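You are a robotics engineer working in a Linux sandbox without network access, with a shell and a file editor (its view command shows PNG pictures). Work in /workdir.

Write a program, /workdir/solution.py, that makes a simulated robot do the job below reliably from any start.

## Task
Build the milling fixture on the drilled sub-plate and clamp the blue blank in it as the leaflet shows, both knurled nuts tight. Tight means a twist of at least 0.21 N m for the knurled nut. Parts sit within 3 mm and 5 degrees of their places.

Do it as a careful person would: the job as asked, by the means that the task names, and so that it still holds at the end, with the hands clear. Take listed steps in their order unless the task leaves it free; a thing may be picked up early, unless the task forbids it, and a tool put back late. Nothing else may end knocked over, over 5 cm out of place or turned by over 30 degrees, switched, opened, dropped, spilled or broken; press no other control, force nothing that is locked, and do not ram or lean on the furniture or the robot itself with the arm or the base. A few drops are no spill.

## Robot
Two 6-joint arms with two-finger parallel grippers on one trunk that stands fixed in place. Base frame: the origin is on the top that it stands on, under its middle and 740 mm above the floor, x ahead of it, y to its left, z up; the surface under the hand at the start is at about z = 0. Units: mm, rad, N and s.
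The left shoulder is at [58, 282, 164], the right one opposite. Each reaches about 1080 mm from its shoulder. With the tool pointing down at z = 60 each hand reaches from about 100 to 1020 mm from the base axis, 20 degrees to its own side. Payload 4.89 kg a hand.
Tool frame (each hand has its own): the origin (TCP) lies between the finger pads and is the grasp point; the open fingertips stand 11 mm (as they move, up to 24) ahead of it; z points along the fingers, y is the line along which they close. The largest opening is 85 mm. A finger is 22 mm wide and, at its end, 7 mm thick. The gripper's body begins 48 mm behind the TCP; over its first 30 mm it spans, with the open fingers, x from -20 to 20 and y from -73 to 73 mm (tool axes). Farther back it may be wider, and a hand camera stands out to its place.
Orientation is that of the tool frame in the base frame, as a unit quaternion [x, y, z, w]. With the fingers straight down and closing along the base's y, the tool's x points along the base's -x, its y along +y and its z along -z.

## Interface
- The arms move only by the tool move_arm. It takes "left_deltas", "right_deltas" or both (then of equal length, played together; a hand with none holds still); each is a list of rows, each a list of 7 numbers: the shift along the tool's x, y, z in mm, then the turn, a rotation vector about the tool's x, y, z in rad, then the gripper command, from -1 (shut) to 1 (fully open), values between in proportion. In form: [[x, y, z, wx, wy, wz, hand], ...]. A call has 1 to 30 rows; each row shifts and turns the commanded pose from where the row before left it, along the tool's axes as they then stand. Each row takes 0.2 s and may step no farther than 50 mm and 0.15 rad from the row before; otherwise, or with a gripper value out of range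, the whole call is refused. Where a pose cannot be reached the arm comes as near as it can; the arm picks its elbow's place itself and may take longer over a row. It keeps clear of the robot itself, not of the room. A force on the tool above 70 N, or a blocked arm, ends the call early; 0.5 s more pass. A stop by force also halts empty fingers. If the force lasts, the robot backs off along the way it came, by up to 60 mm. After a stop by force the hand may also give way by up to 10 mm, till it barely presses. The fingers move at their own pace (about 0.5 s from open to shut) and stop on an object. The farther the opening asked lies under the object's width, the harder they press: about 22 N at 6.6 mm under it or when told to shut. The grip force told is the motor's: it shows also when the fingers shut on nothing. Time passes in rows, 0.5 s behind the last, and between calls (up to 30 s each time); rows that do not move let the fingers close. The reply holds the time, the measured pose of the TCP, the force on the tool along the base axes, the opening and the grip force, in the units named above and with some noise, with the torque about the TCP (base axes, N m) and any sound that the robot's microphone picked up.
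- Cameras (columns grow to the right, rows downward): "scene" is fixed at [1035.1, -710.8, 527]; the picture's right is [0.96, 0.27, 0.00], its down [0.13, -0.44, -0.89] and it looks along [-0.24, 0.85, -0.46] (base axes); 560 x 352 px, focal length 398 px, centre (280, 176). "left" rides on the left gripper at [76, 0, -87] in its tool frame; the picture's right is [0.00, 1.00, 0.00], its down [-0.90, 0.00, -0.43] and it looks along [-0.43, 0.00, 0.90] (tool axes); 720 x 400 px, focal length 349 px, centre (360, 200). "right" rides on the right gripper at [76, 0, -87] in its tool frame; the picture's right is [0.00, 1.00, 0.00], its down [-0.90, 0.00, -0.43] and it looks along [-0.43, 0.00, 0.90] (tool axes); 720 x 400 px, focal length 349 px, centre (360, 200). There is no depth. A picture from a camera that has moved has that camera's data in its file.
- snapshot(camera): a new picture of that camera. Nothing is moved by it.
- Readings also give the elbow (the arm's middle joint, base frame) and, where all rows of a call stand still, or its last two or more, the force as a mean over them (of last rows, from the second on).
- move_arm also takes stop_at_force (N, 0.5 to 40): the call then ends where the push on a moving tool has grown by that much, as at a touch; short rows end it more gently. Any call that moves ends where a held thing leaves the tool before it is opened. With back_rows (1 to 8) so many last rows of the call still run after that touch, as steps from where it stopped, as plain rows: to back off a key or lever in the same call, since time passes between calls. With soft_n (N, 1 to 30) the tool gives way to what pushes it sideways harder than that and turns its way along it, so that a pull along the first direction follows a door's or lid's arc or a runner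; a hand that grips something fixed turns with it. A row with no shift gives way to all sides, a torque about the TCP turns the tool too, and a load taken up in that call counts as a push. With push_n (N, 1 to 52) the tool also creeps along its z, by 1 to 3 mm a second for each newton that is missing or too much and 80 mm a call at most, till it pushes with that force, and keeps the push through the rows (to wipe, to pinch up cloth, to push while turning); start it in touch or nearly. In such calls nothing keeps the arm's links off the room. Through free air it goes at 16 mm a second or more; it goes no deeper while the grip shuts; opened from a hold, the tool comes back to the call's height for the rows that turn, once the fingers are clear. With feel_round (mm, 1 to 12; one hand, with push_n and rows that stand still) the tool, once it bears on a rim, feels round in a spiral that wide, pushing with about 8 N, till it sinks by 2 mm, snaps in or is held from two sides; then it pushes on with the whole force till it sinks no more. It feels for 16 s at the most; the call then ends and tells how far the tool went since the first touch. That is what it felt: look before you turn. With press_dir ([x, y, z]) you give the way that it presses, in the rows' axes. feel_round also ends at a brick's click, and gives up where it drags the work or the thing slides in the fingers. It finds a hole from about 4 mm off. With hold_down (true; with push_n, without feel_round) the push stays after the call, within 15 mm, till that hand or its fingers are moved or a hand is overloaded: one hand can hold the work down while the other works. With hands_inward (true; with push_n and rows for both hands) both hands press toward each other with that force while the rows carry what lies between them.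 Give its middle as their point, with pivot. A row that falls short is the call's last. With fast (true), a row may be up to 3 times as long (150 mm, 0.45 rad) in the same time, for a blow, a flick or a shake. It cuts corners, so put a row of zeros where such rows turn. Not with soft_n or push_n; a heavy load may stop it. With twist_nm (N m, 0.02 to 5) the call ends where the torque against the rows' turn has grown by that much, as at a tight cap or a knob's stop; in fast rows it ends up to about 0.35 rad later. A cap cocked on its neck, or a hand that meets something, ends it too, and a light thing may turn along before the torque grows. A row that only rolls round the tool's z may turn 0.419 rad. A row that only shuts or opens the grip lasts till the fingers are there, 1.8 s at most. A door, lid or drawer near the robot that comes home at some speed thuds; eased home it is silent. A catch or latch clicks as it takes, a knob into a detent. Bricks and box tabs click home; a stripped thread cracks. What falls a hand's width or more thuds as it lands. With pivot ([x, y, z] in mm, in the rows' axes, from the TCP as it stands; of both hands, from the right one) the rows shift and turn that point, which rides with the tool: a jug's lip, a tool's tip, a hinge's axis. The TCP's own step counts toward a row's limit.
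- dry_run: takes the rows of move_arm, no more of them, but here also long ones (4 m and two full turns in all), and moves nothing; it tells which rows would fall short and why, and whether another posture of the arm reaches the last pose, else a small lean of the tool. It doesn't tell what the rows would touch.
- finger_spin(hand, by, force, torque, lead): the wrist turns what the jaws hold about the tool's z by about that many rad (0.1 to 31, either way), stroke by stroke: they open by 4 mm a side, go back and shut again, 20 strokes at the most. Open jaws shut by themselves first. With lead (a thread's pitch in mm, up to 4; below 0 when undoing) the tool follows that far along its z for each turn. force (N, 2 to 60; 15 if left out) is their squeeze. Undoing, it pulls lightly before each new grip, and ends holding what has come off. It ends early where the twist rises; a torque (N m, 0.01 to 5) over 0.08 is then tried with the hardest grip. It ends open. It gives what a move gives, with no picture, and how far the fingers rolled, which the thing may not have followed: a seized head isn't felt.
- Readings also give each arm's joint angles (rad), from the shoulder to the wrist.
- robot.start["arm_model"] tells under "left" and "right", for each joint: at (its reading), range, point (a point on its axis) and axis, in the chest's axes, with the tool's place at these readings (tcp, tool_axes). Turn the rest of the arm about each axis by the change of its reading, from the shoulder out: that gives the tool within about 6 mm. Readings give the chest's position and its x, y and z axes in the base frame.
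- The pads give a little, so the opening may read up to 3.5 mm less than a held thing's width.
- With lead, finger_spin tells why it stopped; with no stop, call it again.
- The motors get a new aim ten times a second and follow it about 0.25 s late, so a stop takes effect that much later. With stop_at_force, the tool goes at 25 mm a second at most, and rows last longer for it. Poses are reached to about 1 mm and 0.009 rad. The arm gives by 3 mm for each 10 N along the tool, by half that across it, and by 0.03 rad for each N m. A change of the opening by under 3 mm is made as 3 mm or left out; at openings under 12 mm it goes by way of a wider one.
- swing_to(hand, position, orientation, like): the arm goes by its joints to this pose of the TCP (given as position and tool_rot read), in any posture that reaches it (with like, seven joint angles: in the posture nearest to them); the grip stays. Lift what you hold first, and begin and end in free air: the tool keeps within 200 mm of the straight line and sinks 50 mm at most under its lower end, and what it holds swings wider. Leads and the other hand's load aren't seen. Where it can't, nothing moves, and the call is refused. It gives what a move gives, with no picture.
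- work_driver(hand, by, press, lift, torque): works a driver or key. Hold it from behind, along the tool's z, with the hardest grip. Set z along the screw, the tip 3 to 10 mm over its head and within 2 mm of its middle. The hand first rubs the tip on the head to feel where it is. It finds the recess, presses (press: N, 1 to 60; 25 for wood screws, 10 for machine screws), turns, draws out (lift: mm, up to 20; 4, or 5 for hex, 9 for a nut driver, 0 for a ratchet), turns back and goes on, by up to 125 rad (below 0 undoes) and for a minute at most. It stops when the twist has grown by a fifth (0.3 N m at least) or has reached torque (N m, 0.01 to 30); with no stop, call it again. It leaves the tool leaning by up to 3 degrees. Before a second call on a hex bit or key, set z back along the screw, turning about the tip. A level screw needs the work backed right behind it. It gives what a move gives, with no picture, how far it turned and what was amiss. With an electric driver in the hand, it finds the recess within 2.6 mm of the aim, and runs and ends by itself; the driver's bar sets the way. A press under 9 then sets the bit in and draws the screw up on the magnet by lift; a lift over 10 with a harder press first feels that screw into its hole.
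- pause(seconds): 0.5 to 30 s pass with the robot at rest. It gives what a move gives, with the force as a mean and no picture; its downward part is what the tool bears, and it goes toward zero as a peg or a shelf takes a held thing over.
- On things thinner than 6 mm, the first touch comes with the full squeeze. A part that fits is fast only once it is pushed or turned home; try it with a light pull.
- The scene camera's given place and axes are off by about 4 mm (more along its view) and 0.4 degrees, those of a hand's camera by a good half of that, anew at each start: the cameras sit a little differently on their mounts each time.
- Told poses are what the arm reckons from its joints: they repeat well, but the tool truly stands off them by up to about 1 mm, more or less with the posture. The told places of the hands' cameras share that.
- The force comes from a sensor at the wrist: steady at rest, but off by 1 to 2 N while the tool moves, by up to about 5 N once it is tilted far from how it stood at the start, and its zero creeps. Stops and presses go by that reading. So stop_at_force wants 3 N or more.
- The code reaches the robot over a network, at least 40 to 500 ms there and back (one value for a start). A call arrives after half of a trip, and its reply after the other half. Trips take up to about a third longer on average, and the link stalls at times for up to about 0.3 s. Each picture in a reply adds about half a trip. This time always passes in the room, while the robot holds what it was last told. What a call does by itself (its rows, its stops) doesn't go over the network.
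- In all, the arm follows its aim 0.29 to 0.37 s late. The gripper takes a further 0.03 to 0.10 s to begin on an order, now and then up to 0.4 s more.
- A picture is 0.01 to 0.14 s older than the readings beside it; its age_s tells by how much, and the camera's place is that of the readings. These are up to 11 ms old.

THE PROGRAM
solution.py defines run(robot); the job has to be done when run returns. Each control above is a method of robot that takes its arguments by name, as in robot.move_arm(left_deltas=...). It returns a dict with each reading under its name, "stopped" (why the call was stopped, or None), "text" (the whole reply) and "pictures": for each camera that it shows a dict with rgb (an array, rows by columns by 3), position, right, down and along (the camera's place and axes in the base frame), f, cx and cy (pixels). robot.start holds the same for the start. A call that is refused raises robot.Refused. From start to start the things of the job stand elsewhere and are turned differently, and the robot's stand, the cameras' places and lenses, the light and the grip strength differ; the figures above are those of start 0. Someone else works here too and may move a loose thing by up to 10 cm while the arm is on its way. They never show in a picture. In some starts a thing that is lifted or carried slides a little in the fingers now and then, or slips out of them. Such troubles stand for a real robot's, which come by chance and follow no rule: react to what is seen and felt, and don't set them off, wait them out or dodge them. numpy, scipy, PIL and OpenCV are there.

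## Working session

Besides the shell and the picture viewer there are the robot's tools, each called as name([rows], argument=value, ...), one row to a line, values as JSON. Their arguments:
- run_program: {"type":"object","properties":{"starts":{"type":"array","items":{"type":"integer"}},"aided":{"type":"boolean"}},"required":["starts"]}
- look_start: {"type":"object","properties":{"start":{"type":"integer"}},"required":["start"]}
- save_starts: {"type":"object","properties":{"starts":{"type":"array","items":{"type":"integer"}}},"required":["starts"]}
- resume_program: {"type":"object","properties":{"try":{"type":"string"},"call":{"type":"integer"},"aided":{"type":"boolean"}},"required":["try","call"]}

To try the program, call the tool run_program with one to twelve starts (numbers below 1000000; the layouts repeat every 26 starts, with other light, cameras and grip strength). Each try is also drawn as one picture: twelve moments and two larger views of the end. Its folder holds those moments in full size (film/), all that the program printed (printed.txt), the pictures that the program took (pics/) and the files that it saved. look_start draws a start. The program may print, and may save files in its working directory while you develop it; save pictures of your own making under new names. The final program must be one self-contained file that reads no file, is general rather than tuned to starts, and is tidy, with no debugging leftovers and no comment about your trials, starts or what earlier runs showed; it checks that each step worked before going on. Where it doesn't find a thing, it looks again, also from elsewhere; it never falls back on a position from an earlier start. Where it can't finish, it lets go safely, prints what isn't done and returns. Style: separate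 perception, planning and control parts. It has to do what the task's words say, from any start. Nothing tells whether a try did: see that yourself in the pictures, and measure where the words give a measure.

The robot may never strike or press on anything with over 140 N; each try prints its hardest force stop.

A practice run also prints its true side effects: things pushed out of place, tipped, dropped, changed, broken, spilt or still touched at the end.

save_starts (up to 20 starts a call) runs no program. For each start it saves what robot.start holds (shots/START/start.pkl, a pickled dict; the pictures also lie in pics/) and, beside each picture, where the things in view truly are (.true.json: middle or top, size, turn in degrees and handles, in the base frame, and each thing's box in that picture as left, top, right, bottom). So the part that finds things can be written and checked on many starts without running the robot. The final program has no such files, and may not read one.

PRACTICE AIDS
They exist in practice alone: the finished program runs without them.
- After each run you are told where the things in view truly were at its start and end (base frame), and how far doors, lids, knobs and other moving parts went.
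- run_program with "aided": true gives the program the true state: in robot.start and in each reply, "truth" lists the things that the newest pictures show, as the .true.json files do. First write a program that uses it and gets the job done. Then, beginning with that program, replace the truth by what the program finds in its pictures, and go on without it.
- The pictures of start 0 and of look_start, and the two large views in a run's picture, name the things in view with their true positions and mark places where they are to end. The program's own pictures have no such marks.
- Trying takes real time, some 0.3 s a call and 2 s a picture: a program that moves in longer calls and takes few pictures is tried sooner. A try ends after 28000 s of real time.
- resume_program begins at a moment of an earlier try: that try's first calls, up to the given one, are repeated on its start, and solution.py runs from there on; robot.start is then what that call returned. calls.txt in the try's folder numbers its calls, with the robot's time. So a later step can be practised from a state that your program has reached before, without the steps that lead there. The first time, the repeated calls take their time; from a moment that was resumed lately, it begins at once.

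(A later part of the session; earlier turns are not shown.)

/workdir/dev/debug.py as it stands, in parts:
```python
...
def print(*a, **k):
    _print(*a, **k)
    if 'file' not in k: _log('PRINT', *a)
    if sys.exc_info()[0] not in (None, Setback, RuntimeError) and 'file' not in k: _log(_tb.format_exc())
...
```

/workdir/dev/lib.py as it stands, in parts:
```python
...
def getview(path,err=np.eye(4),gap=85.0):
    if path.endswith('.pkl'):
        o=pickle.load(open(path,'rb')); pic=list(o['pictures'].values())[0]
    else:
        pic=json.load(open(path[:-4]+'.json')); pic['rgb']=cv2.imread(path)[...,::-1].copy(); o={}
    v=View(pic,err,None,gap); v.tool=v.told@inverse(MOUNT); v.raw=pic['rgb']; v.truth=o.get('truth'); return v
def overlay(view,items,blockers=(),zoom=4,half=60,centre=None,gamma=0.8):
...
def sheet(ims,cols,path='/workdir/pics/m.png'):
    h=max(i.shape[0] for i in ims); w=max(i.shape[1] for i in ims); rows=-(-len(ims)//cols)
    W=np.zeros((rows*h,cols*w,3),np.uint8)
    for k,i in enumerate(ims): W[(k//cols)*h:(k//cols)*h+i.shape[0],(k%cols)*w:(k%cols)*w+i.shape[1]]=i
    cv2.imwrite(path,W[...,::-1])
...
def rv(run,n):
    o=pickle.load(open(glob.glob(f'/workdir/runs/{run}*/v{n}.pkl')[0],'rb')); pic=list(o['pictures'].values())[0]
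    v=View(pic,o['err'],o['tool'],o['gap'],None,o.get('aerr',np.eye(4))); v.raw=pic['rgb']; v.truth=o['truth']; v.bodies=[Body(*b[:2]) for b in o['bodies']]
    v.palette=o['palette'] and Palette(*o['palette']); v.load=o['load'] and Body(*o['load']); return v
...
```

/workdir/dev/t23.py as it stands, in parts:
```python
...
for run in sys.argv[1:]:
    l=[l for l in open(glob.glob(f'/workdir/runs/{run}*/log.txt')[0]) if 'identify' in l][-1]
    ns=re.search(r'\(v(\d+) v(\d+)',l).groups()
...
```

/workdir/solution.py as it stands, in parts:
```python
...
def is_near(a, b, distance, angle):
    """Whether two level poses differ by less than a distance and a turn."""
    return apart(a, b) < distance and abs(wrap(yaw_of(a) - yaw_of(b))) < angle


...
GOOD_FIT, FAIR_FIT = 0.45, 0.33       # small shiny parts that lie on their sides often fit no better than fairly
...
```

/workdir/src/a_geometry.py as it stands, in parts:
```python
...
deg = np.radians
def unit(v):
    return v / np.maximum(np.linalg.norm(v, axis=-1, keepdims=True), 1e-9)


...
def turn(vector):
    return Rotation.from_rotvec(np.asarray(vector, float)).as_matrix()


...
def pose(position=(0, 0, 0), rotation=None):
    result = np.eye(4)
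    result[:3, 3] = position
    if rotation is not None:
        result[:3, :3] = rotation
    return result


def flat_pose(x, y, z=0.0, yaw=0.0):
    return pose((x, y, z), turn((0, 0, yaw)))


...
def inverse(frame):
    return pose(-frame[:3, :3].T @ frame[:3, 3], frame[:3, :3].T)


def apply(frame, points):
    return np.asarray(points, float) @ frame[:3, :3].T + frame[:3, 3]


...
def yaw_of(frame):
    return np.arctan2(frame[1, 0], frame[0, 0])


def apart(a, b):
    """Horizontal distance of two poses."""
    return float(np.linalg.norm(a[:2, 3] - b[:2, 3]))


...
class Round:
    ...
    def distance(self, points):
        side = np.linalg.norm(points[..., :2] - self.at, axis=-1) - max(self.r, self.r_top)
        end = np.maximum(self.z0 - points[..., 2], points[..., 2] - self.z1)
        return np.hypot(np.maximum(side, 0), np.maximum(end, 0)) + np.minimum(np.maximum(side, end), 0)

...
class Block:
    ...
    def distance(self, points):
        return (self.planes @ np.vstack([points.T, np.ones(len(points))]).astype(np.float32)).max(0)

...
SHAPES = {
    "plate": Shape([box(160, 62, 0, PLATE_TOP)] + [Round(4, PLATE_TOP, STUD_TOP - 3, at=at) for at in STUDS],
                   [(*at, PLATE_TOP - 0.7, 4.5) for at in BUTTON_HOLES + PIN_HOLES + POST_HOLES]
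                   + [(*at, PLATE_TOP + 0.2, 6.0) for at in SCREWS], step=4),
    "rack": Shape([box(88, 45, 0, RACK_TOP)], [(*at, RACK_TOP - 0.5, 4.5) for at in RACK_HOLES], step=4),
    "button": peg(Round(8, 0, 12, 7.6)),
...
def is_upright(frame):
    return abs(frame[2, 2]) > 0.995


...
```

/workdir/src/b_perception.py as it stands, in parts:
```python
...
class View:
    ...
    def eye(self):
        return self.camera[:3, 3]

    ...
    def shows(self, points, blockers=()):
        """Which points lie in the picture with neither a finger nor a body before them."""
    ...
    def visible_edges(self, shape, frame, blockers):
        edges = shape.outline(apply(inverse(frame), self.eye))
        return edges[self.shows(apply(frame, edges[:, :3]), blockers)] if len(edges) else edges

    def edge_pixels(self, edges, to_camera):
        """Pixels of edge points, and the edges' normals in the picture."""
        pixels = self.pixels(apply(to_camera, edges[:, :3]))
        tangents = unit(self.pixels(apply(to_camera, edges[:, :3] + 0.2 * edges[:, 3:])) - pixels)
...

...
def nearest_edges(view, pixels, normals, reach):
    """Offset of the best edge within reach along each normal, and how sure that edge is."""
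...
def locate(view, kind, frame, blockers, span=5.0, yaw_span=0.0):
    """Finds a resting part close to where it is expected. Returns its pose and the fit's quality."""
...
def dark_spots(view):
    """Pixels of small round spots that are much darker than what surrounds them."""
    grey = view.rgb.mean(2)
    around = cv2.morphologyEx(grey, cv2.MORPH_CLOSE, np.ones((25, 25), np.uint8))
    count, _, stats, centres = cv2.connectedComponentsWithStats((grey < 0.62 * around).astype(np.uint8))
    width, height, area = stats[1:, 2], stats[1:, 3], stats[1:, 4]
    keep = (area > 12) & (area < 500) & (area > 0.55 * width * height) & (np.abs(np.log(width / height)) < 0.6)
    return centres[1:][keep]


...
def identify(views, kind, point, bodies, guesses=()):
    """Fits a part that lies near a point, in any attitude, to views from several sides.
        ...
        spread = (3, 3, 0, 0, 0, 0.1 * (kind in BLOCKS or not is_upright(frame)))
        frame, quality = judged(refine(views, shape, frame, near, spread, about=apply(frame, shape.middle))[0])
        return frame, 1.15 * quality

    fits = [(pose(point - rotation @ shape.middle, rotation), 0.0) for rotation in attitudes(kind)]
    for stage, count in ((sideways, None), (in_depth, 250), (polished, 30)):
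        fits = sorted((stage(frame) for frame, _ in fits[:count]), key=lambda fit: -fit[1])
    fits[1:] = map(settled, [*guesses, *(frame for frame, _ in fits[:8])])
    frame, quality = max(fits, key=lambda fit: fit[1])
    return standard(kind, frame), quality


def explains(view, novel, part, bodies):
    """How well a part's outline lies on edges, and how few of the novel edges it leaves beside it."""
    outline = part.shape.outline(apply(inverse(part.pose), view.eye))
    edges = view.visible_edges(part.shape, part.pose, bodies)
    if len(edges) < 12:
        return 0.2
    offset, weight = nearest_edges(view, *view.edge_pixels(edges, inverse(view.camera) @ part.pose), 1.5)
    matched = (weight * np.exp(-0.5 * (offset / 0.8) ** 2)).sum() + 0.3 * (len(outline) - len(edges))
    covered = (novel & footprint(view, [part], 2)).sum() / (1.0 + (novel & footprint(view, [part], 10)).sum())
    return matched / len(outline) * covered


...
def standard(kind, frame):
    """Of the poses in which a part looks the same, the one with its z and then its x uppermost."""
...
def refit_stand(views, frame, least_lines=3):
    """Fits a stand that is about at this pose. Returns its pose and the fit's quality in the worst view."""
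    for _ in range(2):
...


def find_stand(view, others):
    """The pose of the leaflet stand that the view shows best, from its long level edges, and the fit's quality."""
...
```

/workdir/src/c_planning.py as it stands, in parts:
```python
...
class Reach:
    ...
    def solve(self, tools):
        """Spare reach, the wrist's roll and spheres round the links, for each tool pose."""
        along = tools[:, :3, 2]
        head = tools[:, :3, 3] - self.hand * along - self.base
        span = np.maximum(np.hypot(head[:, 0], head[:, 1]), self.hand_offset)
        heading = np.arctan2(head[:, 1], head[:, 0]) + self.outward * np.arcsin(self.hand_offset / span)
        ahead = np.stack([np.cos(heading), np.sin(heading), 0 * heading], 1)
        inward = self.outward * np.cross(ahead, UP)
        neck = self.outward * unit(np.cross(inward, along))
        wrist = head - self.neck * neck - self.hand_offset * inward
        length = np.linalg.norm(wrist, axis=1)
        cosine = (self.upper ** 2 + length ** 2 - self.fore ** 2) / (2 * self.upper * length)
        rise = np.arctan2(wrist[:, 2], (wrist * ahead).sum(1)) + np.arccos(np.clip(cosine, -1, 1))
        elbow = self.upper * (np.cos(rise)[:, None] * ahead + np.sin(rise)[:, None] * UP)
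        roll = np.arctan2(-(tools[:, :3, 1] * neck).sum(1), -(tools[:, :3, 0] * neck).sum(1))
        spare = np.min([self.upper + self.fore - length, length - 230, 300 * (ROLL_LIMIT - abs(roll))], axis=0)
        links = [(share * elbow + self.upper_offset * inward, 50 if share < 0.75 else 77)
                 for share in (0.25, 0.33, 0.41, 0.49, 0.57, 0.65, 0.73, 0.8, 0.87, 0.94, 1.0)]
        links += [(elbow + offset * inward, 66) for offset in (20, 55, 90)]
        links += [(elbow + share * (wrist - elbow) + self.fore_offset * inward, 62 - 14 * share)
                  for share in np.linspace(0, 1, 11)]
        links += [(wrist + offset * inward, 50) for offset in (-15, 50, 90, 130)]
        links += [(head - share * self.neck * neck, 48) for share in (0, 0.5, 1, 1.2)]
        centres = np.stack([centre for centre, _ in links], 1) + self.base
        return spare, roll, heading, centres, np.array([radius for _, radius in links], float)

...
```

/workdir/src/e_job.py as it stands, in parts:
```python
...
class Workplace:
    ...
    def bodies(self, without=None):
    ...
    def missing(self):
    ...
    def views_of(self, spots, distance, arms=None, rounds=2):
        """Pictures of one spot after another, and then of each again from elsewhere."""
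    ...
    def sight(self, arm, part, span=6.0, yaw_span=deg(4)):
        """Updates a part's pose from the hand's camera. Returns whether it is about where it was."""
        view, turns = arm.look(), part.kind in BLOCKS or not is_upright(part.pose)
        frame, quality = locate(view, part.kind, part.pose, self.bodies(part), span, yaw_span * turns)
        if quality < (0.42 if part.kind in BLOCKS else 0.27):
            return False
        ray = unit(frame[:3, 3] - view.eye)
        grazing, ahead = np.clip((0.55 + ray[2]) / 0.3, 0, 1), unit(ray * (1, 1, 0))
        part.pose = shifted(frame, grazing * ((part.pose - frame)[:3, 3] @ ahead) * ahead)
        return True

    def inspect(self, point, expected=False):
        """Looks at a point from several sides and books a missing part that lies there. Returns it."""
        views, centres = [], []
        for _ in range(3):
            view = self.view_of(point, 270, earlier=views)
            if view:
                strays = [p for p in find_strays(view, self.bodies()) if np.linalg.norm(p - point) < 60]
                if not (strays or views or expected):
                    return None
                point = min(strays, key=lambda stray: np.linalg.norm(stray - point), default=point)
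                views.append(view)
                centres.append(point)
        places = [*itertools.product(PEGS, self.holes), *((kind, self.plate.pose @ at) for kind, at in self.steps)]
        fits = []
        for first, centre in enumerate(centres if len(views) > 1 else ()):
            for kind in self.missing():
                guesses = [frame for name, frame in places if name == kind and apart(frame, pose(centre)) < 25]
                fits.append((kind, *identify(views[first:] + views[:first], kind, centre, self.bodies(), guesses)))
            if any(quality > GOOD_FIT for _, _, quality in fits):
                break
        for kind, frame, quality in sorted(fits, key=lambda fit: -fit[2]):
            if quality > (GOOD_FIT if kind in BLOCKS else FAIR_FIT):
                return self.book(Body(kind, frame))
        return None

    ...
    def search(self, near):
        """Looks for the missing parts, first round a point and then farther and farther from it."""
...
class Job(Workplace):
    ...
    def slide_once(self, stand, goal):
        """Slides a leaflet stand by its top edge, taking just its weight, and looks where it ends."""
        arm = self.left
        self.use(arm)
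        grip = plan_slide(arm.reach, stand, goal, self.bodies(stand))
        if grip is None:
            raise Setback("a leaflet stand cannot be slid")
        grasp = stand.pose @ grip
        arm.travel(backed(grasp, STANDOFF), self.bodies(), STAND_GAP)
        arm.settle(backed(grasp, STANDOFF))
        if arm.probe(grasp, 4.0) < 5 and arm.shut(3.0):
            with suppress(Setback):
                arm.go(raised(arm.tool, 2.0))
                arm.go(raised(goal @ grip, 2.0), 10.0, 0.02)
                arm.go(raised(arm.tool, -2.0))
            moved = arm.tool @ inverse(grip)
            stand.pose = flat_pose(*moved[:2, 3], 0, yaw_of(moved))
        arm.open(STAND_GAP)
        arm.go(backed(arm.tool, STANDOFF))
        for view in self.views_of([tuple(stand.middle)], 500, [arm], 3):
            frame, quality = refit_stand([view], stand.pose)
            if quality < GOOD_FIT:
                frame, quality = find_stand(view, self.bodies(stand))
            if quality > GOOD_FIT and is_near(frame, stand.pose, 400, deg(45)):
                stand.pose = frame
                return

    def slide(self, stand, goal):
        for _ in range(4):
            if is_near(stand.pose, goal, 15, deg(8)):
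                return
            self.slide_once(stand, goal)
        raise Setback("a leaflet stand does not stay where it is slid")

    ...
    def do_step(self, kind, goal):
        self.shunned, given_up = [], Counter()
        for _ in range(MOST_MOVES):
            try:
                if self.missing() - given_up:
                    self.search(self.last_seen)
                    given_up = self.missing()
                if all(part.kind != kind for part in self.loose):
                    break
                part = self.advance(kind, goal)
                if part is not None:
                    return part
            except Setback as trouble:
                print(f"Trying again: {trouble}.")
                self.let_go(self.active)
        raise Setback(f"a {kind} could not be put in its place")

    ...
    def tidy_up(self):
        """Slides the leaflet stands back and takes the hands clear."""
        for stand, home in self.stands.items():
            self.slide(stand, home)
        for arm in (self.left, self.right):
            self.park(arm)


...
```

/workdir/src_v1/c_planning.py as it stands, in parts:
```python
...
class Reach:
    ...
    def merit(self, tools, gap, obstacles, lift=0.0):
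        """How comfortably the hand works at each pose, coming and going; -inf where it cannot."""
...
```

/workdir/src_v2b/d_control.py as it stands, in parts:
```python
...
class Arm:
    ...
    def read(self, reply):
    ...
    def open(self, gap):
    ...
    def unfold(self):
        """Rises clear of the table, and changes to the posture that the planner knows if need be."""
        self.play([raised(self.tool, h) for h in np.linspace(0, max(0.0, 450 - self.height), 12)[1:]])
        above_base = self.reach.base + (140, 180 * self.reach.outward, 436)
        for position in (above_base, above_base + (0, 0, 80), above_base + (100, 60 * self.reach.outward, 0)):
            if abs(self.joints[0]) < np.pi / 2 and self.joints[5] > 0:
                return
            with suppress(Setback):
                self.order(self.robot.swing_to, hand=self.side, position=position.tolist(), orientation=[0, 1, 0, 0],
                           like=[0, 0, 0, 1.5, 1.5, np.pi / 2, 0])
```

```bash
cd /workdir && export OMP_NUM_THREADS=1 && cat > /tmp/a.py <<'E'
exec(open('/workdir/dev/lib.py').read())
ims=[]
for r in ('031_start107','031_start34'):
    v=getview(sorted(glob.glob(f'/workdir/runs/{r}/pics/*left.png'))[-1]); f,q=find_stand(v,[]); print(f[:3,3],np.degrees(yaw_of(f)),q); f,q=refit_stand([v],flat_pose(214,110,0,np.pi)); print(f[:3,3],np.degrees(yaw_of(f)),q)
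    ims.append(overlay(v,[('stand',flat_pose(214,110,0,np.pi))],zoom=1,half=(360,200),centre=(360,200),gamma=1))
sheet(ims,2)
E
python3 /tmp/a.py
```

```text
[571.8   14.68  -0.01] -17.39449525317844 0.9684500892957052
[212.91 115.21  -0.01] -179.83131539481025 0.8889910777409872
[476.67 242.64   0.  ] 174.1223057135541 0.08877695351839066
[215.05 114.21   0.  ] 179.849078694252 0.6564931012690067
```

View /workdir/pics/m.png

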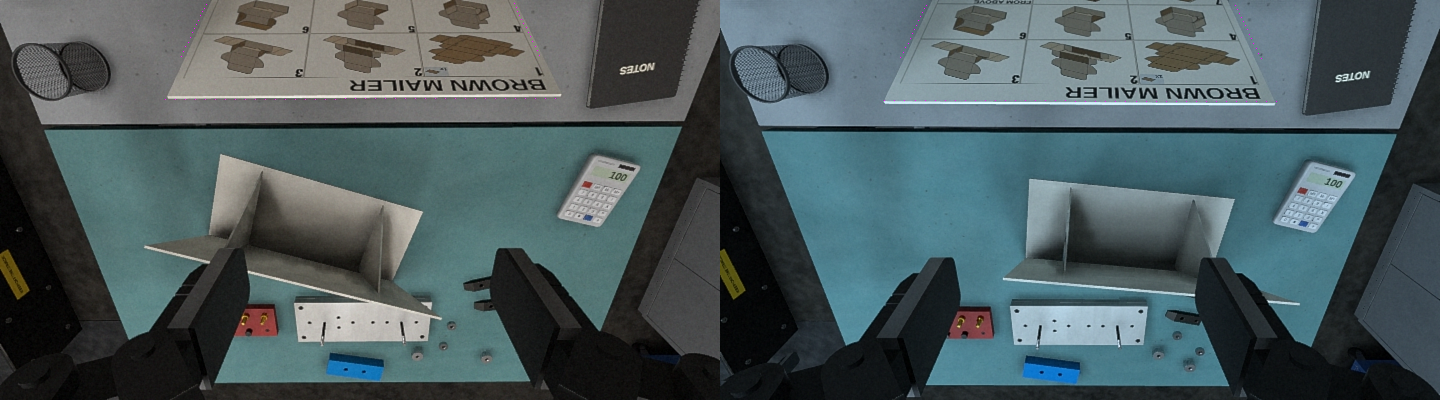

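```bash
cd /workdir && export OMP_NUM_THREADS=1 && python3 - <<'E'
def sub(f,a,b,n=1):
    s=open(f).read(); assert s.count(a)>=1,(f,a); open(f,'w').write(s.replace(a,b,n))
C,D='src/c_planning.py','src/d_control.py'
sub(C,'''        links += [(elbow + offset * inward, 66) for offset in (20, 55, 90)]''','''        links += [((self.upper_offset + 20) * inward, 60)] + [(elbow + offset * inward, 66) for offset in (20, 55, 90)]''')
sub(D,'''        above_base = self.reach.base + (140, 180 * self.reach.outward, 436)
        for position in (above_base, above_base + (0, 0, 80), above_base + (100, 60 * self.reach.outward, 0)):
            if abs(self.joints[0]) < np.pi / 2 and self.joints[5] > 0:
                return
''','''        for ahead, aside, up in ((240, -90, 490), (140, -120, 540), (300, -40, 540), (240, 40, 490), (140, 180, 440)):
            if abs(self.joints[0]) < np.pi / 2 and self.joints[5] > 0:
                return
            position = self.reach.base + (ahead, aside * self.reach.outward, up)
''')
E
cat > /tmp/a.py <<'E'
exec(open('/workdir/dev/lib.py').read())
import re,os
def flip(f): return f@pose((0,0,36),turn((np.pi,0,0)))
def ends(v,f,bl):
    sh=SHAPES['post']; e=v.visible_edges(sh,f,bl); e=e[np.hypot(e[:,0],e[:,1])<5]
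    if len(e)<5: return -1
    o,w=nearest_edges(v,*v.edge_pixels(e,inverse(v.camera)@f),1.5); return (w*np.exp(-.5*(o/.8)**2)).mean()
rows=[]
for run in sorted(glob.glob('/workdir/runs/02[456]_*')):
    if not os.path.exists(run+'/log.txt'): continue
    name=os.path.basename(run)
    for l in open(run+'/log.txt'):
        m=re.search(r'locate v(\d+) post .*=> \(\[(.*?)\]y(\S+?)t(\S+) (\S+)\) TRUTH (.*)',l)
        if not m: continue
        v=rv(name,int(m[1])); p=np.array(m[2].split(),float); f=pose(p,turn((0,0,deg(float(m[3])))))
        if float(m[4])>5:
            b=[b for b in v.bodies if b.kind=='post' and apart(b.pose,f)<8]
            if not b: f=f@pose(rotation=turn((0,-np.pi/2,0)))
            else: f=b[0].pose
        bl=[b for b in v.bodies if not(b.kind=='post' and apart(b.pose,f)<8)]
        a,qa=locate(v,'post',f,bl,4.,deg(4)*(float(m[4])>5)); b,qb=locate(v,'post',flip(f),bl,4.,deg(4)*(float(m[4])>5))
        rows.append((qa-qb,ends(v,a,bl)-ends(v,b,bl),name[9:],m[1],m[4],round(qa,2),m[6][:60]))
rows.sort()
for r in rows[:14]: print(f'{r[0]:.2f} {r[1]:.2f}',*r[2:])
print(len(rows),np.percentile([r[0] for r in rows],[10,50,90]),np.percentile([r[1] for r in rows],[10,50,90]))
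print(sorted(round(r[1],2) for r in rows)[:14])
vs=[rv('026_start132',n) for n in (45,46,47)]
f,q=identify(vs,'post',np.array([820,53,46.]),vs[0].bodies); print(f[:3,2:].T,q); g,q=identify(vs,'post',np.array([820,53,46.]),vs[0].bodies,[flip(f)]); print(g[:3,2:].T,q)
E
python3 /tmp/a.py
```

```text
-0.12 -0.24 140 46 90.0 0.43 [762.0, -323.0, 10.0] y162.0 t90 z[-4.0, 24.0] 
-0.12 0.50 142 36 0.0 0.41 [835.0, -18.0, 40.0] y-120.0 t0 z[12.0, 67.0] 
-0.12 0.53 110 45 0.0 0.42 [835.0, 238.0, 40.0] y166.0 t0 z[12.0, 67.0] 
-0.10 -0.41 132 53 0.0 0.58 [834.0, 238.0, 45.0] y156.0 t180 z[17.0, 72.0] 
-0.10 -0.47 80 62 180.0 0.58 [815.0, -212.0, 34.0] y174.0 t0 z[6.0, 61.0] 
-0.09 -0.18 80 65 90.0 0.4 [724.0, -77.0, 10.0] y179.0 t90 z[-4.0, 23.0] 
-0.08 0.40 116 39 0.0 0.37 [835.0, -18.0, 40.0] y-120.0 t0 z[12.0, 67.0] 
-0.08 -0.41 140 43 180.0 0.51 [815.0, -256.0, 34.0] y169.0 t0 z[6.0, 61.0] 
-0.07 -0.13 132 48 90.0 0.4 [820.0, 53.0, 46.0] y158.0 t90 z[34.0, 57.0] 
-0.07 -0.27 132 51 90.0 0.44 [741.0, 319.0, 10.0] y90.0 t90 z[-2.0, 21.0] 
-0.07 0.18 134 52 0.0 0.44 [835.0, -18.0, 40.0] y-120.0 t0 z[12.0, 67.0] 
-0.06 -0.11 80 67 90.0 0.48 [726.0, -84.0, 10.0] y151.0 t90 z[-4.0, 23.0] 
-0.06 -0.19 134 59 90.0 0.2 [664.0, 320.0, 10.0] y-162.0 t90 z[-4.0, 24.0] 
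-0.05 0.07 80 64 90.0 0.09 [724.0, -77.0, 10.0] y179.0 t90 z[-4.0, 23.0] 
170 [-0.02  0.09  0.13] [0.1  0.42 0.55]
[np.float64(-0.47), np.float64(-0.41), np.float64(-0.41), np.float64(-0.27), np.float64(-0.24), np.float64(-0.19), np.float64(-0.18), np.float64(-0.13), np.float64(-0.12), np.float64(-0.11), np.float64(-0.1), np.float64(-0.07), np.float64(-0.02), np.float64(-0.0)]
[[ -0.37  -0.93   0.  ]
 [826.65  72.29  44.72]] 0.4542652103560949
[[ -0.37  -0.93   0.  ]
 [826.65  72.29  44.72]] 0.4542652103560949
```

```bash
cd /workdir && export OMP_NUM_THREADS=1 && python3 - <<'E'
def sub(f,a,b,n=1):
    s=open(f).read(); assert s.count(a)>=1,(f,a); open(f,'w').write(s.replace(a,b,n))
B,J='src/b_perception.py','src/e_job.py'
sub(B,'''def explains(view, novel, part, bodies):''','''END_FOR_END = pose((0, 0, 36), turn((np.pi, 0, 0)))


def post_seems_reversed(views, frame, bodies):
    """How much better a heel post's tip and shank fit the pictures when it is turned end for end."""
    def ends_fit(view, frame):
        frame = locate(view, "post", frame, bodies, 4.0, deg(4) * (not is_upright(frame)))[0]
        edges = view.visible_edges(SHAPES["post"], frame, bodies)
        ends = edges[np.hypot(edges[:, 0], edges[:, 1]) < 5]
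        return on_edges(view, ends, frame).mean() if len(ends) > 4 else 0.0

    return np.mean([ends_fit(view, frame @ END_FOR_END) - ends_fit(view, frame) for view in views])


def on_edges(view, edges, frame):
    """For each piece of an outline, how surely it lies on an edge of the picture."""
    offset, weight = nearest_edges(view, *view.edge_pixels(edges, inverse(view.camera) @ frame), 1.5)
    return weight * np.exp(-0.5 * (offset / 0.8) ** 2)


def explains(view, novel, part, bodies):''')
sub(B,'''    offset, weight = nearest_edges(view, *view.edge_pixels(edges, inverse(view.camera) @ part.pose), 1.5)
    matched = (weight * np.exp(-0.5 * (offset / 0.8) ** 2)).sum() + 0.3 * (len(outline) - len(edges))
''','''    matched = on_edges(view, edges, part.pose).sum() + 0.3 * (len(outline) - len(edges))
''')
sub(B,'''    frame, quality = max(fits, key=lambda fit: fit[1])
    return standard(kind, frame), quality
''','''    frame, quality = max(fits, key=lambda fit: fit[1])
    if kind == "post" and post_seems_reversed(views, frame, near) > 0:
        frame = frame @ END_FOR_END
    return standard(kind, frame), quality
''')
sub(J,'''            return False
        ray = unit(frame[:3, 3] - view.eye)''','''            return False
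        if part.kind == "post" and post_seems_reversed([view], frame, self.bodies(part)) > 0.15:
            return False
        ray = unit(frame[:3, 3] - view.eye)''')
E
cat > /tmp/a.py <<'E'
exec(open('/workdir/dev/lib.py').read())
import re,os
up=[]
for run in sorted(glob.glob('/workdir/runs/02[0-6]_*'))[int(sys.argv[1])::2]:
    if not os.path.exists(run+'/log.txt'): continue
    name=os.path.basename(run)
    for l in open(run+'/log.txt'):
        m=re.search(r'identify => \(\[(.*?)\]y(\S+?)t(\S+) (\S+)\) \((.*?)\)post mid\[(.*?)\]TRUTH \[(.*?)\] y\S+ t(\d+)',l)
        if m and float(m[4])>.3:
            vs=[rv(name,int(n[1:])) for n in m[5].split()]; mid=np.array(m[6].split(),float); t=np.array(m[7].split(','),float)
            old=np.linalg.norm(mid-t); f,q=identify(vs,'post',mid,vs[0].bodies)
            print('ID',name,m[5],f'old err {old:.0f} t{m[3]} true t{m[8]} | new err {np.linalg.norm(apply(f,SHAPES["post"].middle)-t):.0f} up {f[2,2]:.1f} q{q:.2f} rev {post_seems_reversed(vs,f,vs[0].bodies):.2f}',[round(post_seems_reversed([v],f,vs[0].bodies),2).item() for v in vs],flush=True)
        m=re.search(r'locate v(\d+) post .*=> \(\[(.*?)\]y(\S+?)t0.0 (\S+)\) TRUTH .* t0 ',l)
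        if m and run>'/workdir/runs/024':
            v=rv(name,int(m[1])); f=pose(np.array(m[2].split(),float)); up.append(post_seems_reversed([v],f,[b for b in v.bodies if apart(b.pose,f)>8]))
print(len(up),np.sort(up)[::-1][:5])
E
(python3 /tmp/a.py 0 > /tmp/o0.txt 2>&1 & python3 /tmp/a.py 1 > /tmp/o1.txt 2>&1; wait); cat /tmp/o0.txt /tmp/o1.txt
```

```text
ID 024_start79 v39 v40 v41 old err 4 t90.0 true t90 | new err 4 up -0.0 q0.65 rev -0.25 [-0.14, -0.42, -0.2]
ID 024_start79 v44 v45 v46 old err 4 t90.0 true t90 | new err 4 up -0.0 q0.57 rev -0.16 [-0.21, -0.12, -0.16]
ID 024_start79 v49 v50 v51 old err 7 t90.0 true t90 | new err 7 up -0.0 q0.53 rev -0.12 [-0.15, -0.0, -0.21]
ID 024_start81 v35 v36 v37 old err 1 t0.0 true t0 | new err 0 up 1.0 q0.82 rev -0.53 [-0.49, -0.53, -0.58]
ID 024_start81 v40 v41 v42 old err 1 t0.0 true t0 | new err 1 up 1.0 q0.79 rev -0.46 [-0.52, -0.4, -0.45]
ID 026_start132 v45 v46 v47 old err 5 t90.0 true t90 | new err 2 up -0.0 q0.47 rev -0.13 [-0.23, -0.17, 0.0]
ID 026_start134 v54 v55 v56 old err 0 t90.0 true t90 | new err 0 up -0.0 q0.48 rev -0.28 [-0.16, -0.4, -0.26]
ID 026_start140 v40 v41 v42 old err 13 t49.4 true t0 | new err 13 up 0.7 q0.30 rev -0.04 [-0.1, 0.05, -0.06]
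ID 026_start140 v41 v42 v40 old err 4 t180.0 true t0 | new err 1 up 1.0 q0.60 rev -0.43 [-0.57, -0.45, -0.26]
ID 026_start140 v48 v49 v50 old err 1 t90.0 true t90 | new err 1 up -0.0 q0.62 rev -0.24 [-0.23, -0.23, -0.27]
73 [ 0.09 -0.05 -0.11 -0.27 -0.27]
ID 022_start30 v39 v40 v41 old err 11 t180.0 true t0 | new err 11 up 1.0 q0.30 rev -0.40 [-0.6, -0.33, -0.27]
ID 022_start30 v40 v41 v39 old err 10 t174.8 true t0 | new err 7 up 1.0 q0.30 rev -0.19 [-0.45, -0.09, -0.04]
ID 022_start30 v41 v39 v40 old err 11 t180.0 true t0 | new err 7 up 1.0 q0.33 rev -0.43 [-0.35, -0.48, -0.45]
ID 022_start30 v44 v45 v46 old err 71 t180.0 true t0 | new err 71 up -1.0 q0.30 rev -0.00 [-0.12, 0.19, -0.09]
ID 022_start30 v46 v44 v45 old err 71 t180.0 true t0 | new err 72 up -1.0 q0.25 rev -0.10 [-0.1, -0.11, -0.1]
ID 022_start30 v59 v60 v61 old err 11 t0.0 true t0 | new err 3 up 1.0 q0.38 rev -0.12 [-0.19, -0.05, -0.13]
ID 022_start30 v60 v61 v59 old err 11 t0.0 true t0 | new err 11 up 1.0 q0.35 rev -0.39 [-0.33, -0.29, -0.54]
ID 022_start30 v61 v59 v60 old err 8 t169.6 true t0 | new err 11 up 1.0 q0.36 rev -0.40 [-0.31, -0.58, -0.32]
ID 022_start30 v64 v62 v63 old err 11 t180.0 true t0 | new err 12 up -0.6 q0.35 rev -0.02 [0.02, -0.04, -0.04]
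ID 022_start30 v67 v65 v66 old err 11 t180.0 true t0 | new err 7 up 1.0 q0.37 rev -0.41 [-0.4, -0.27, -0.57]
ID 022_start30 v120 v121 v119 old err 11 t0.0 true t0 | new err 21 up -0.0 q0.27 rev -0.01 [-0.3, 0.13, 0.13]
ID 022_start30 v131 v132 v133 old err 11 t0.0 true t0 | new err 11 up 1.0 q0.38 rev -0.17 [-0.45, -0.01, -0.06]
ID 022_start30 v166 v167 v168 old err 1 t90.0 true t90 | new err 1 up -0.0 q0.55 rev -0.14 [-0.1, -0.18, -0.12]
ID 022_start30 v173 v174 v175 old err 2 t0.0 true t0 | new err 2 up 1.0 q0.72 rev -0.41 [-0.37, -0.36, -0.51]
ID 024_start80 v54 v55 v56 old err 2 t0.0 true t0 | new err 2 up 1.0 q0.71 rev -0.42 [-0.39, -0.47, -0.41]
ID 024_start80 v59 v60 v61 old err 4 t180.0 true t0 | new err 2 up 1.0 q0.70 rev -0.44 [-0.45, -0.48, -0.38]
ID 024_start80 v68 v69 v70 old err 5 t90.0 true t90 | new err 5 up -0.0 q0.46 rev -0.20 [-0.22, -0.23, -0.17]
ID 024_start82 v39 v40 v41 old err 0 t0.0 true t0 | new err 0 up 1.0 q0.68 rev -0.34 [-0.1, -0.51, -0.4]
ID 025_start112 v54 v55 v56 old err 1 t0.0 true t0 | new err 9 up 0.9 q0.29 rev -0.12 [-0.08, -0.01, -0.27]
ID 026_start133 v64 v65 v66 old err 3 t90.0 true t90 | new err 3 up -0.0 q0.67 rev -0.17 [-0.04, -0.23, -0.22]
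ID 026_start137 v53 v54 v55 old err 1 t0.0 true t0 | new err 1 up 1.0 q0.72 rev -0.45 [-0.43, -0.51, -0.41]
ID 026_start142 v38 v39 v40 old err 1 t1.0 true t0 | new err 8 up 1.0 q0.31 rev -0.10 [0.0, -0.12, -0.19]
71 [-0.19 -0.23 -0.25 -0.27 -0.28]
```

```bash
cd /workdir && for r in 131 136 139; do echo == $r; W=150 dev/lg 026_start$r | grep -E "CHAOS|PRINT|plan =>|identify" | sed 's/^\[[0-9]* /[/; s/ tip\[[^]]*\]//' | cut -c1-130 | head -24; done; for r in 132 134 135 138 140; do echo == $r; W=170 dev/lg 026_start$r | grep -B3 "PRINT.*not where" | grep -E "CHAOS|locate"| cut -c1-170; done
```

```text
== 131
[103] CHAOS flip washer [785. 340. 11.5]y0.0t90.0
[103] plan => M(carry left c13.0 w23 lean -53>37 to [785. 340. 11.5]y0.0t90.0 slide2) 
[238] CHAOS flip washer [785. 340. 0.]y0.0
[238] plan => M(carry left c9.3 w23 lean 37>-53 to [785. 340. 0.]y75.0) 3.2s
[279] CHAOS flip nut [825. 380. 18.]y129.6t180.0
[279] plan => M(carry left c14.2 w30 lean 37>-52 to [657.7 434.7 14.7]y-144.0t90.0) 62.7s
[355] plan => M(carry left c7.4 w30 lean 37>-52 to [825. 380. 18.]y84.6t180.0) 
[394] CHAOS flip nut [825. 380. 0.]y0.0
[394] plan => M(carry left c14.5 w30 lean -52>38 to [657.7 434.7 14.7]y-144.0t90.0) 51.9s
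[481] identify => ([653.8 437.9 14.5]y-144.4t90.0 0.60) (v35 v36 v37)nut mid[661.1 443.1 14.5]TRUTH [661.0, 444.0, 15.0] y126.0 t9
[481] plan => M(carry left c7.2 w30 lean -52>38 to [825. 380. 0.]y180.0) 
[526] CHAOS flip strap [745. 420. 12.]y-48.5t180.0
[526] plan => M(carry left c15.6 w26 lean 37>-52 to [743.1 425.7 43. ]y108.0t90.0) 28.6s
[561] PRINT Trying again: the strap is not where it was.
[585] identify => ([609.6 405.5 0. ]y-133.6 0.82) (v43 v44 v45)strap mid[609.6 405.5 6. ]TRUTH [610.0, 407.0, 6.0] y47.0 t0 z[0.0,
[585] plan => M(carry left c15.6 w26 lean 37>-52 to [743.1 425.7 43. ]y108.0t90.0) 25.7s
[659] plan => M(carry left c7.9 w26 lean -52>38 to [745. 420. 12.]y-48.5t180.0) 
[707] CHAOS flip strap [745. 420. 0.]y0.0
[707] plan => M(carry left c16.1 w26 lean 37>-53 to [746.9 414.3 43. ]y-72.0t90.0) 33.7s
[778] plan => M(carry left c8.2 w26 lean 52>-38 to [745. 420. 0.]y0.0) 
[831] PRINT Done: the fixture is built and both nuts are tight.
== 136
[110] CHAOS flip washer [845. 320. 11.5]y0.0t90.0
[110] plan => M(carry left c10.9 w23 lean -53>37 to [845. 320. 11.5]y0.0t90.0 slide1) 
[222] identify => ([843.8 313.3 11.5]y-1.9t90.0 0.59) (v24 v25 v26)washer mid[839.8 313.5 11.5]TRUTH [840.0, 313.0, 12.0] y87.0 t9
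[222] plan => M(carry left c4.0 w23 lean -0>0 to [845. 320. 11.5]y0.0t90.0) 
[257] CHAOS flip washer [845. 320. 0.]y0.0
[257] plan => M(carry left c9.3 w23 lean 38>-53 to [845. 320. 0.]y75.0) 2.9s
[296] CHAOS flip nut [725. 280. 18.]y43.3t180.0
[296] plan => M(carry left c14.4 w30 lean 38>-52 to [657.7 365.3 14.7]y144.0t90.0) 55.5s
[366] plan => M(carry left c7.4 w30 lean 37>-52 to [725. 280. 18.]y43.3t180.0) 
[402] CHAOS flip nut [725. 280. 0.]y0.0
[402] plan => M(carry left c14.5 w30 lean -52>38 to [656. 360. 14.7]y180.0t90.0) 56.8s
[467] plan => M(carry left c7.5 w30 lean -45>45 to [725. 280. 0.]y165.0) 
[503] CHAOS flip strap [705. 360. 12.]y-40.8t180.0
[503] plan => M(carry left c15.7 w26 lean 37>-52 to [703.1 465.7 43. ]y108.0t90.0) 61.7s
[583] plan => M(carry left c7.9 w26 lean -52>38 to [705. 360. 12.]y-40.8t180.0) 
[632] CHAOS flip strap [705. 360. 0.]y0.0
[632] plan => M(carry left c15.9 w26 lean 37>-53 to [706.9 354.3 43. ]y-72.0t90.0) 73.8s
[705] plan => M(carry left c8.0 w26 lean 52>-38 to [705. 360. 0.]y0.0) 
[757] PRINT Done: the fixture is built and both nuts are tight.
== 139
[104] CHAOS flip washer [865. 320. 11.5]y0.0t90.0
[104] plan => M(carry left c10.9 w23 lean -52>37 to [865. 320. 11.5]y0.0t90.0 slide1) 
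[192] CHAOS flip washer [865. 320. 0.]y0.0
[192] plan => M(carry left c9.3 w23 lean 38>-53 to [865. 320. 0.]y90.0) 3.0s
[234] CHAOS flip strap [745. 340. 12.]y97.5t180.0
[234] plan => M(carry left c15.7 w26 lean 37>-52 to [663.1 405.7 43. ]y108.0t90.0) 33.9s
[309] plan => M(carry left c7.8 w26 lean -52>38 to [745. 340. 12.]y97.5t180.0) 
[367] CHAOS flip strap [745. 340. 0.]y0.0
[367] plan => M(carry left c16.0 w26 lean 37>-53 to [669.9 396.5 43. ]y-36.0t90.0) 24.0s
[430] plan => M(carry left c8.3 w26 lean 52>-38 to [745. 340. 0.]y0.0) 
[471] CHAOS flip nut [765. 400. 18.]y134.0t180.0
[471] plan => M(carry left c14.3 w30 lean 38>-52 to [657.7 405.3 14.7]y144.0t90.0) 51.0s
[550] plan => M(carry left c7.4 w30 lean 37>-52 to [765. 400. 18.]y59.0t180.0) 
[589] CHAOS flip nut [765. 400. 0.]y0.0
[589] plan => M(carry left c14.5 w30 lean -52>37 to [657.7 405.3 14.7]y144.0t90.0) 84.3s
[658] plan => M(carry left c7.2 w30 lean -52>38 to [765. 400. 0.]y-165.0) 
[703] PRINT Done: the fixture is built and both nuts are tight.
== 132
[410 803] locate v62 strap [593.4 288.7 -0. ]y-147.7 => ([599.2 294.2 -0. ]y-148.8 0.16) TRUTH [611.0, 284.0, 6.0] y53.0 t0 z[0.0, 12.0] 
== 134
[691 1763] locate v100 nut [920.7 437.5 0. ]y9.1 => ([915.5 435.9 0. ]y9.1 0.02) TRUTH [931.0, 366.0, 9.0] y170.0 t0 z[0.0, 18.0] 
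== 135
[329 630] locate v49 strap [844.9 395.1 -0. ]y-80.9 => ([846.6 398.5 -0. ]y-83.1 0.04) TRUTH [829.0, 362.0, 6.0] y90.0 t0 z[0.0, 12.0] 
== 138
[502 959] locate v73 nut [944.2 313.2 -0. ]y0.8 => ([948.2 313.9 -0. ]y0.8 0.03) TRUTH [966.0, 255.0, 9.0] y-166.0 t0 z[0.0, 18.0] 
== 140
[604 1240] locate v85 strap [780.4 455.1 -0. ]y-86.9 => ([776.8 452.8 -0. ]y-83.3 0.08) TRUTH [753.0, 384.0, 6.0] y76.0 t0 z[0.0, 12.0] 
```

```bash
cd /workdir && export OMP_NUM_THREADS=1 && python3 - <<'E'
def sub(f,a,b,n=1):
    s=open(f).read(); assert s.count(a)>=1,(f,a); open(f,'w').write(s.replace(a,b,n))
D,J='src/d_control.py','src/e_job.py'
s=open(J).read(); i,j=s.index('        for view in self.views_of([tuple(stand.middle)], 500, [arm], 3):'),s.index('    def slide(self')
s=s[:i]+'        self.sight_stand(stand)\n\n'+s[j:]; open(J,'w').write(s)
sub(J,'''    def inspect(self, point, expected=False):''','''    def sight_stand(self, stand):
        """Updates a leaflet stand's pose from the first of some views that shows it well."""
        for view in self.views_of([tuple(stand.middle)], 500, [self.left], 3):
            frame, quality = refit_stand([view], stand.pose)
            if quality < GOOD_FIT:
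                frame, quality = find_stand(view, self.bodies(stand))
            if quality > GOOD_FIT and is_near(frame, stand.pose, 400, deg(45)):
                stand.pose = frame
                return

    def inspect(self, point, expected=False):''')
sub(J,'''        for stand, home in self.stands.items():
            self.slide(stand, home)
''','''        for stand, home in self.stands.items():
            self.sight_stand(stand)
            self.slide(stand, home)
''')
sub(J,'''            try:
                if self.missing() - given_up:
''','''            try:
                for stand in self.stands if bumped else ():
                    self.sight_stand(stand)
                bumped = False
                if self.missing() - given_up:
''')
sub(J,'''        self.shunned, given_up = [], Counter()
''','''        self.shunned, given_up, bumped = [], Counter(), False
''')
sub(J,'''                print(f"Trying again: {trouble}.")
''','''                print(f"Trying again: {trouble}.")
                bumped = "blocked" in (self.active.stopped or "")
''')
E
./build.sh final; awk 'length>120{print FILENAME":"FNR": "$0}' src/*.py; python3 -m pyflakes solution.py 2>&1 | head; python3 - <<'E'
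import ast,re,collections
s=open('/workdir/solution.py').read(); t=ast.parse(s)
names=[n.name for n in ast.walk(t) if isinstance(n,(ast.FunctionDef,ast.ClassDef))]+[x.id for n in t.body if isinstance(n,ast.Assign) for tg in n.targets for x in ast.walk(tg) if isinstance(x,ast.Name)]
w=collections.Counter(re.findall(r'\w+',s)); print([n for n in names if w[n]<2])
for f in ast.walk(t):
    if isinstance(f,ast.FunctionDef):
        st={x.id for x in ast.walk(f) if isinstance(x,ast.Name) and isinstance(x.ctx,ast.Store)}|{a.arg for a in f.args.args}; ld={x.id for x in ast.walk(f) if isinstance(x,ast.Name) and isinstance(x.ctx,ast.Load)}
        u=st-ld-{'_','self'}
        if u: print(f.name,u)
E
```

```text
2136 solution.py
src/c_planning.py:214:             best = (np.where(allowed, cover, -99) - 0.05 * (spots[:, 0] - side) ** 2 - 0.03 * abs(spots[:, 2] - 7)).argmax()
src/e_job.py:228:             if view.shows(apply(part.pose, part.shape.skin), others).mean() > 0.9 and part.distance(view.eye[None]) < 480:
python3.13: No module named pyflakes
['run', '__post_init__']
dark_spots {'count'}
edges {'eye'}
```

```bash
cd /workdir && python3 - <<'E'
def sub(f,a,b,n=1):
    s=open(f).read(); assert s.count(a)>=1,(f,a); open(f,'w').write(s.replace(a,b,n))
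B,C,J='src/b_perception.py','src/c_planning.py','src/e_job.py'
sub(J,'''bumped = "blocked" in (self.active.stopped or "")''','''bumped = "blocked" in str(trouble)''')
sub(B,'count, _, stats, centres','_, _, stats, centres')
sub(C,'''            best = (np.where(allowed, cover, -99) - 0.05 * (spots[:, 0] - side) ** 2 - 0.03 * abs(spots[:, 2] - 7)).argmax()
''','''            merit = np.where(allowed, cover, -99) - 0.05 * (spots[:, 0] - side) ** 2 - 0.03 * abs(spots[:, 2] - 7)
            best = merit.argmax()
''')
sub(J,'''            if view.shows(apply(part.pose, part.shape.skin), others).mean() > 0.9 and part.distance(view.eye[None]) < 480:
                if locate(view, part.kind, part.pose, others, 4.0)[1] < 0.25:
                    self.loose.remove(part)
''','''            shown = view.shows(apply(part.pose, part.shape.skin), others).mean() > 0.9
            close = part.distance(view.eye[None])[0] < 480
            if shown and close and locate(view, part.kind, part.pose, others, 4.0)[1] < 0.25:
                self.loose.remove(part)
''')
E
./build.sh
```

```text
2233 solution.py
```

run_program(starts=[107,133,164,156], aided=true)

```text
start 107: the program ran to its end; ended at 1793 s after 693 calls; force stops 0; side effects: none; picture: runs/032_start107/film.png
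truly, at the start (base frame, mm): heel post middle [815.0, -256.0, 34.0], turned -180.0 degrees; heel post middle [815.0, -212.0, 34.0], turned -180.0 degrees; locating pin middle [815.0, -168.0, 26.0], turned -180.0 degrees; locating pin middle [815.0, -124.0, 26.0], turned -180.0 degrees; rest button middle [865.0, -256.0, 18.0], turned -180.0 degrees; rest button middle [865.0, -212.0, 18.0], turned -180.0 degrees; rest button middle [865.0, -168.0, 18.0], turned -180.0 degrees; milling blank middle [1003.0, 89.0, 12.0], turned 79.0 degrees; strap clamp middle [734.0, 387.0, 6.0], turned 105.0 degrees; thick washer middle [867.0, 330.0, 4.0], turned -165.0 degrees; strap clamp middle [797.0, 420.0, 6.0], turned 97.0 degrees; thick washer middle [937.0, 317.0, 4.0], turned 176.0 degrees; knurled nut middle [959.0, 250.0, 9.0], turned -144.0 degrees; knurled nut middle [971.0, 429.0, 9.0], turned -178.0 degrees; calculator middle [500.0, 580.0, 10.0], turned 76.0 degrees; leaflet middle [574.0, 6.0, 133.0], turned 72.0 degrees
truly, at the end (base frame, mm): heel post middle [835.0, -18.0, 40.0], turned 141.0 degrees; heel post middle [835.0, 238.0, 40.0], turned 179.0 degrees; rest button middle [819.0, 52.0, 24.0], turned -54.0 degrees; milling blank middle [836.0, 110.0, 48.0], turned 90.0 degrees; strap clamp middle [835.0, 13.0, 66.0], turned -89.0 degrees; thick washer middle [836.0, 18.0, 76.0], turned -180.0 degrees; strap clamp middle [835.0, 207.0, 66.0], turned 90.0 degrees; thick washer middle [835.0, 202.0, 76.0], turned 175.0 degrees; knurled nut middle [835.0, 18.0, 89.0], turned 156.0 degrees; knurled nut middle [835.0, 202.0, 89.0], turned 120.0 degrees
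truly, parts that move: brown mailer tuck flap turns from 90 (shut) to 0 (open) degrees: -0 at the start, -0 to -0 on the way, -0 at the end
Trying again: the right arm was stopped on its way: stopped in row 8 (right hand): the held thing left the tool; the commanded pose is now the measured one.
Trying again: the right arm was stopped on its way: stopped in row 20 (right hand): the held thing left the tool; the commanded pose is now the measured one.
Trying again: the right arm was stopped on its way: stopped in row 9 (right hand): the held thing left the tool; the commanded pose is now the measured one.
Trying again: the right arm was stopped on its way: stopped in row 5 (right hand): the held thing left the tool; the commanded pose is now the measured one.
Done: the fixture is built and both nuts are tight.

start 133: the program ran to its end; ended at 1373 s after 586 calls; force stops 0; side effects: none; picture: runs/032_start133/film.png
truly, at the start (base frame, mm): heel post middle [815.0, -256.0, 34.0], turned -180.0 degrees; heel post middle [815.0, -212.0, 34.0], turned -180.0 degrees; locating pin middle [815.0, -168.0, 26.0], turned -180.0 degrees; locating pin middle [815.0, -124.0, 26.0], turned -180.0 degrees; rest button middle [865.0, -256.0, 18.0], turned -180.0 degrees; rest button middle [865.0, -212.0, 18.0], turned -180.0 degrees; rest button middle [865.0, -168.0, 18.0], turned -180.0 degrees; milling blank middle [1003.0, 89.0, 12.0], turned 79.0 degrees; strap clamp middle [734.0, 387.0, 6.0], turned 105.0 degrees; thick washer middle [867.0, 330.0, 4.0], turned -165.0 degrees; strap clamp middle [797.0, 420.0, 6.0], turned 97.0 degrees; thick washer middle [937.0, 317.0, 4.0], turned 176.0 degrees; knurled nut middle [959.0, 250.0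, 9.0], turned -144.0 degrees; knurled nut middle [971.0, 429.0, 9.0], turned -178.0 degrees; leaflet middle [574.0, 6.0, 133.0], turned 72.0 degrees; leaflet middle [214.0, 110.0, 133.0], turned -90.0 degrees
truly, at the end (base frame, mm): heel post middle [835.0, -18.0, 40.0], turned -59.0 degrees; heel post middle [835.0, 238.0, 40.0], turned 179.0 degrees; rest button middle [819.0, 52.0, 24.0], turned 45.0 degrees; milling blank middle [835.0, 110.0, 48.0], turned 90.0 degrees; strap clamp middle [835.0, 13.0, 66.0], turned -91.0 degrees; thick washer middle [836.0, 18.0, 76.0], turned 179.0 degrees; strap clamp middle [835.0, 206.0, 66.0], turned 90.0 degrees; knurled nut middle [835.0, 18.0, 89.0], turned 169.0 degrees; knurled nut middle [835.0, 202.0, 89.0], turned 117.0 degrees
truly, parts that move: brown mailer tuck flap turns from 90 (shut) to 0 (open) degrees: -0 at the start, -0 to -0 on the way, -0 at the end
Trying again: the fingers missed the nut.
Done: the fixture is built and both nuts are tight.

start 164: the program ran to its end; ended at 1519 s after 577 calls; force stops 0; side effects: none; picture: runs/032_start164/film.png
truly, at the start (base frame, mm): heel post middle [815.0, -256.0, 34.0], turned -180.0 degrees; heel post middle [815.0, -212.0, 34.0], turned -180.0 degrees; locating pin middle [815.0, -168.0, 26.0], turned -180.0 degrees; locating pin middle [815.0, -124.0, 26.0], turned -180.0 degrees; rest button middle [865.0, -256.0, 18.0], turned -180.0 degrees; rest button middle [865.0, -212.0, 18.0], turned -180.0 degrees; rest button middle [865.0, -168.0, 18.0], turned -180.0 degrees; milling blank middle [1001.0, 38.0, 12.0], turned 80.0 degrees; strap clamp middle [740.0, 361.0, 6.0], turned 75.0 degrees; thick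 washer middle [886.0, 357.0, 4.0], turned -150.0 degrees; strap clamp middle [823.0, 364.0, 6.0], turned 78.0 degrees; thick washer middle [941.0, 423.0, 4.0], turned 165.0 degrees; knurled nut middle [942.0, 314.0, 9.0], turned -177.0 degrees; knurled nut middle [988.0, 400.0, 9.0], turned -177.0 degrees; leaflet middle [580.0, 209.0, 133.0], turned 84.0 degrees; calculator middle [500.0, 580.0, 10.0], turned 76.0 degrees
truly, at the end (base frame, mm): heel post middle [835.0, -18.0, 40.0], turned -59.0 degrees; heel post middle [835.0, 238.0, 40.0], turned 84.0 degrees; rest button middle [819.0, 52.0, 24.0], turned 62.0 degrees; rest button middle [851.0, 52.0, 24.0], turned 121.0 degrees; milling blank middle [834.0, 110.0, 48.0], turned 90.0 degrees; strap clamp middle [835.0, 206.0, 66.0], turned 90.0 degrees; thick washer middle [835.0, 18.0, 76.0], turned -164.0 degrees; strap clamp middle [835.0, 14.0, 66.0], turned -90.0 degrees; thick washer middle [835.0, 202.0, 76.0], turned 151.0 degrees; knurled nut middle [835.0, 18.0, 89.0], turned 125.0 degrees; knurled nut middle [835.0, 202.0, 89.0], turned 138.0 degrees; leaflet middle [581.0, 211.0, 133.0], turned 84.0 degrees
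truly, parts that move: brown mailer tuck flap turns from 90 (shut) to 0 (open) degrees: -0 at the start, -0 to -0 on the way, -0 at the end
Trying again: the fingers missed the washer.
Done: the fixture is built and both nuts are tight.

start 156: the program ran to its end; ended at 1313 s after 516 calls; force stops 0; side effects: none; picture: runs/032_start156/film.png
truly, at the start (base frame, mm): heel post middle [815.0, -256.0, 34.0], turned -180.0 degrees; heel post middle [815.0, -212.0, 34.0], turned -180.0 degrees; locating pin middle [815.0, -168.0, 26.0], turned -180.0 degrees; locating pin middle [815.0, -124.0, 26.0], turned -180.0 degrees; rest button middle [865.0, -256.0, 18.0], turned -180.0 degrees; rest button middle [865.0, -212.0, 18.0], turned -180.0 degrees; rest button middle [865.0, -168.0, 18.0], turned -180.0 degrees; milling blank middle [993.0, 107.0, 12.0], turned 75.0 degrees; strap clamp middle [723.0, 313.0, 6.0], turned 121.0 degrees; thick washer middle [933.0, 344.0, 4.0], turned 153.0 degrees; strap clamp middle [828.0, 408.0, 6.0], turned 97.0 degrees; thick washer middle [930.0, 389.0, 4.0], turned 177.0 degrees; knurled nut middle [1000.0, 360.0, 9.0], turned -153.0 degrees; knurled nut middle [953.0, 289.0, 9.0], turned 158.0 degrees; leaflet middle [547.0, 125.0, 133.0], turned 83.0 degrees; calculator middle [500.0, 580.0, 10.0], turned 76.0 degrees
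truly, at the end (base frame, mm): heel post middle [835.0, -18.0, 40.0], turned -120.0 degrees; heel post middle [835.0, 238.0, 40.0], turned -15.0 degrees; rest button middle [819.0, 52.0, 24.0], turned 165.0 degrees; milling blank middle [836.0, 110.0, 48.0], turned 90.0 degrees; strap clamp middle [835.0, 12.0, 66.0], turned -90.0 degrees; thick washer middle [835.0, 18.0, 76.0], turned 139.0 degrees; strap clamp middle [835.0, 207.0, 66.0], turned 90.0 degrees; thick washer middle [835.0, 201.0, 76.0], turned 177.0 degrees; knurled nut middle [835.0, 202.0, 89.0], turned 10.0 degrees; knurled nut middle [835.0, 18.0, 89.0], turned 100.0 degrees
Done: the fixture is built and both nuts are tight.
```

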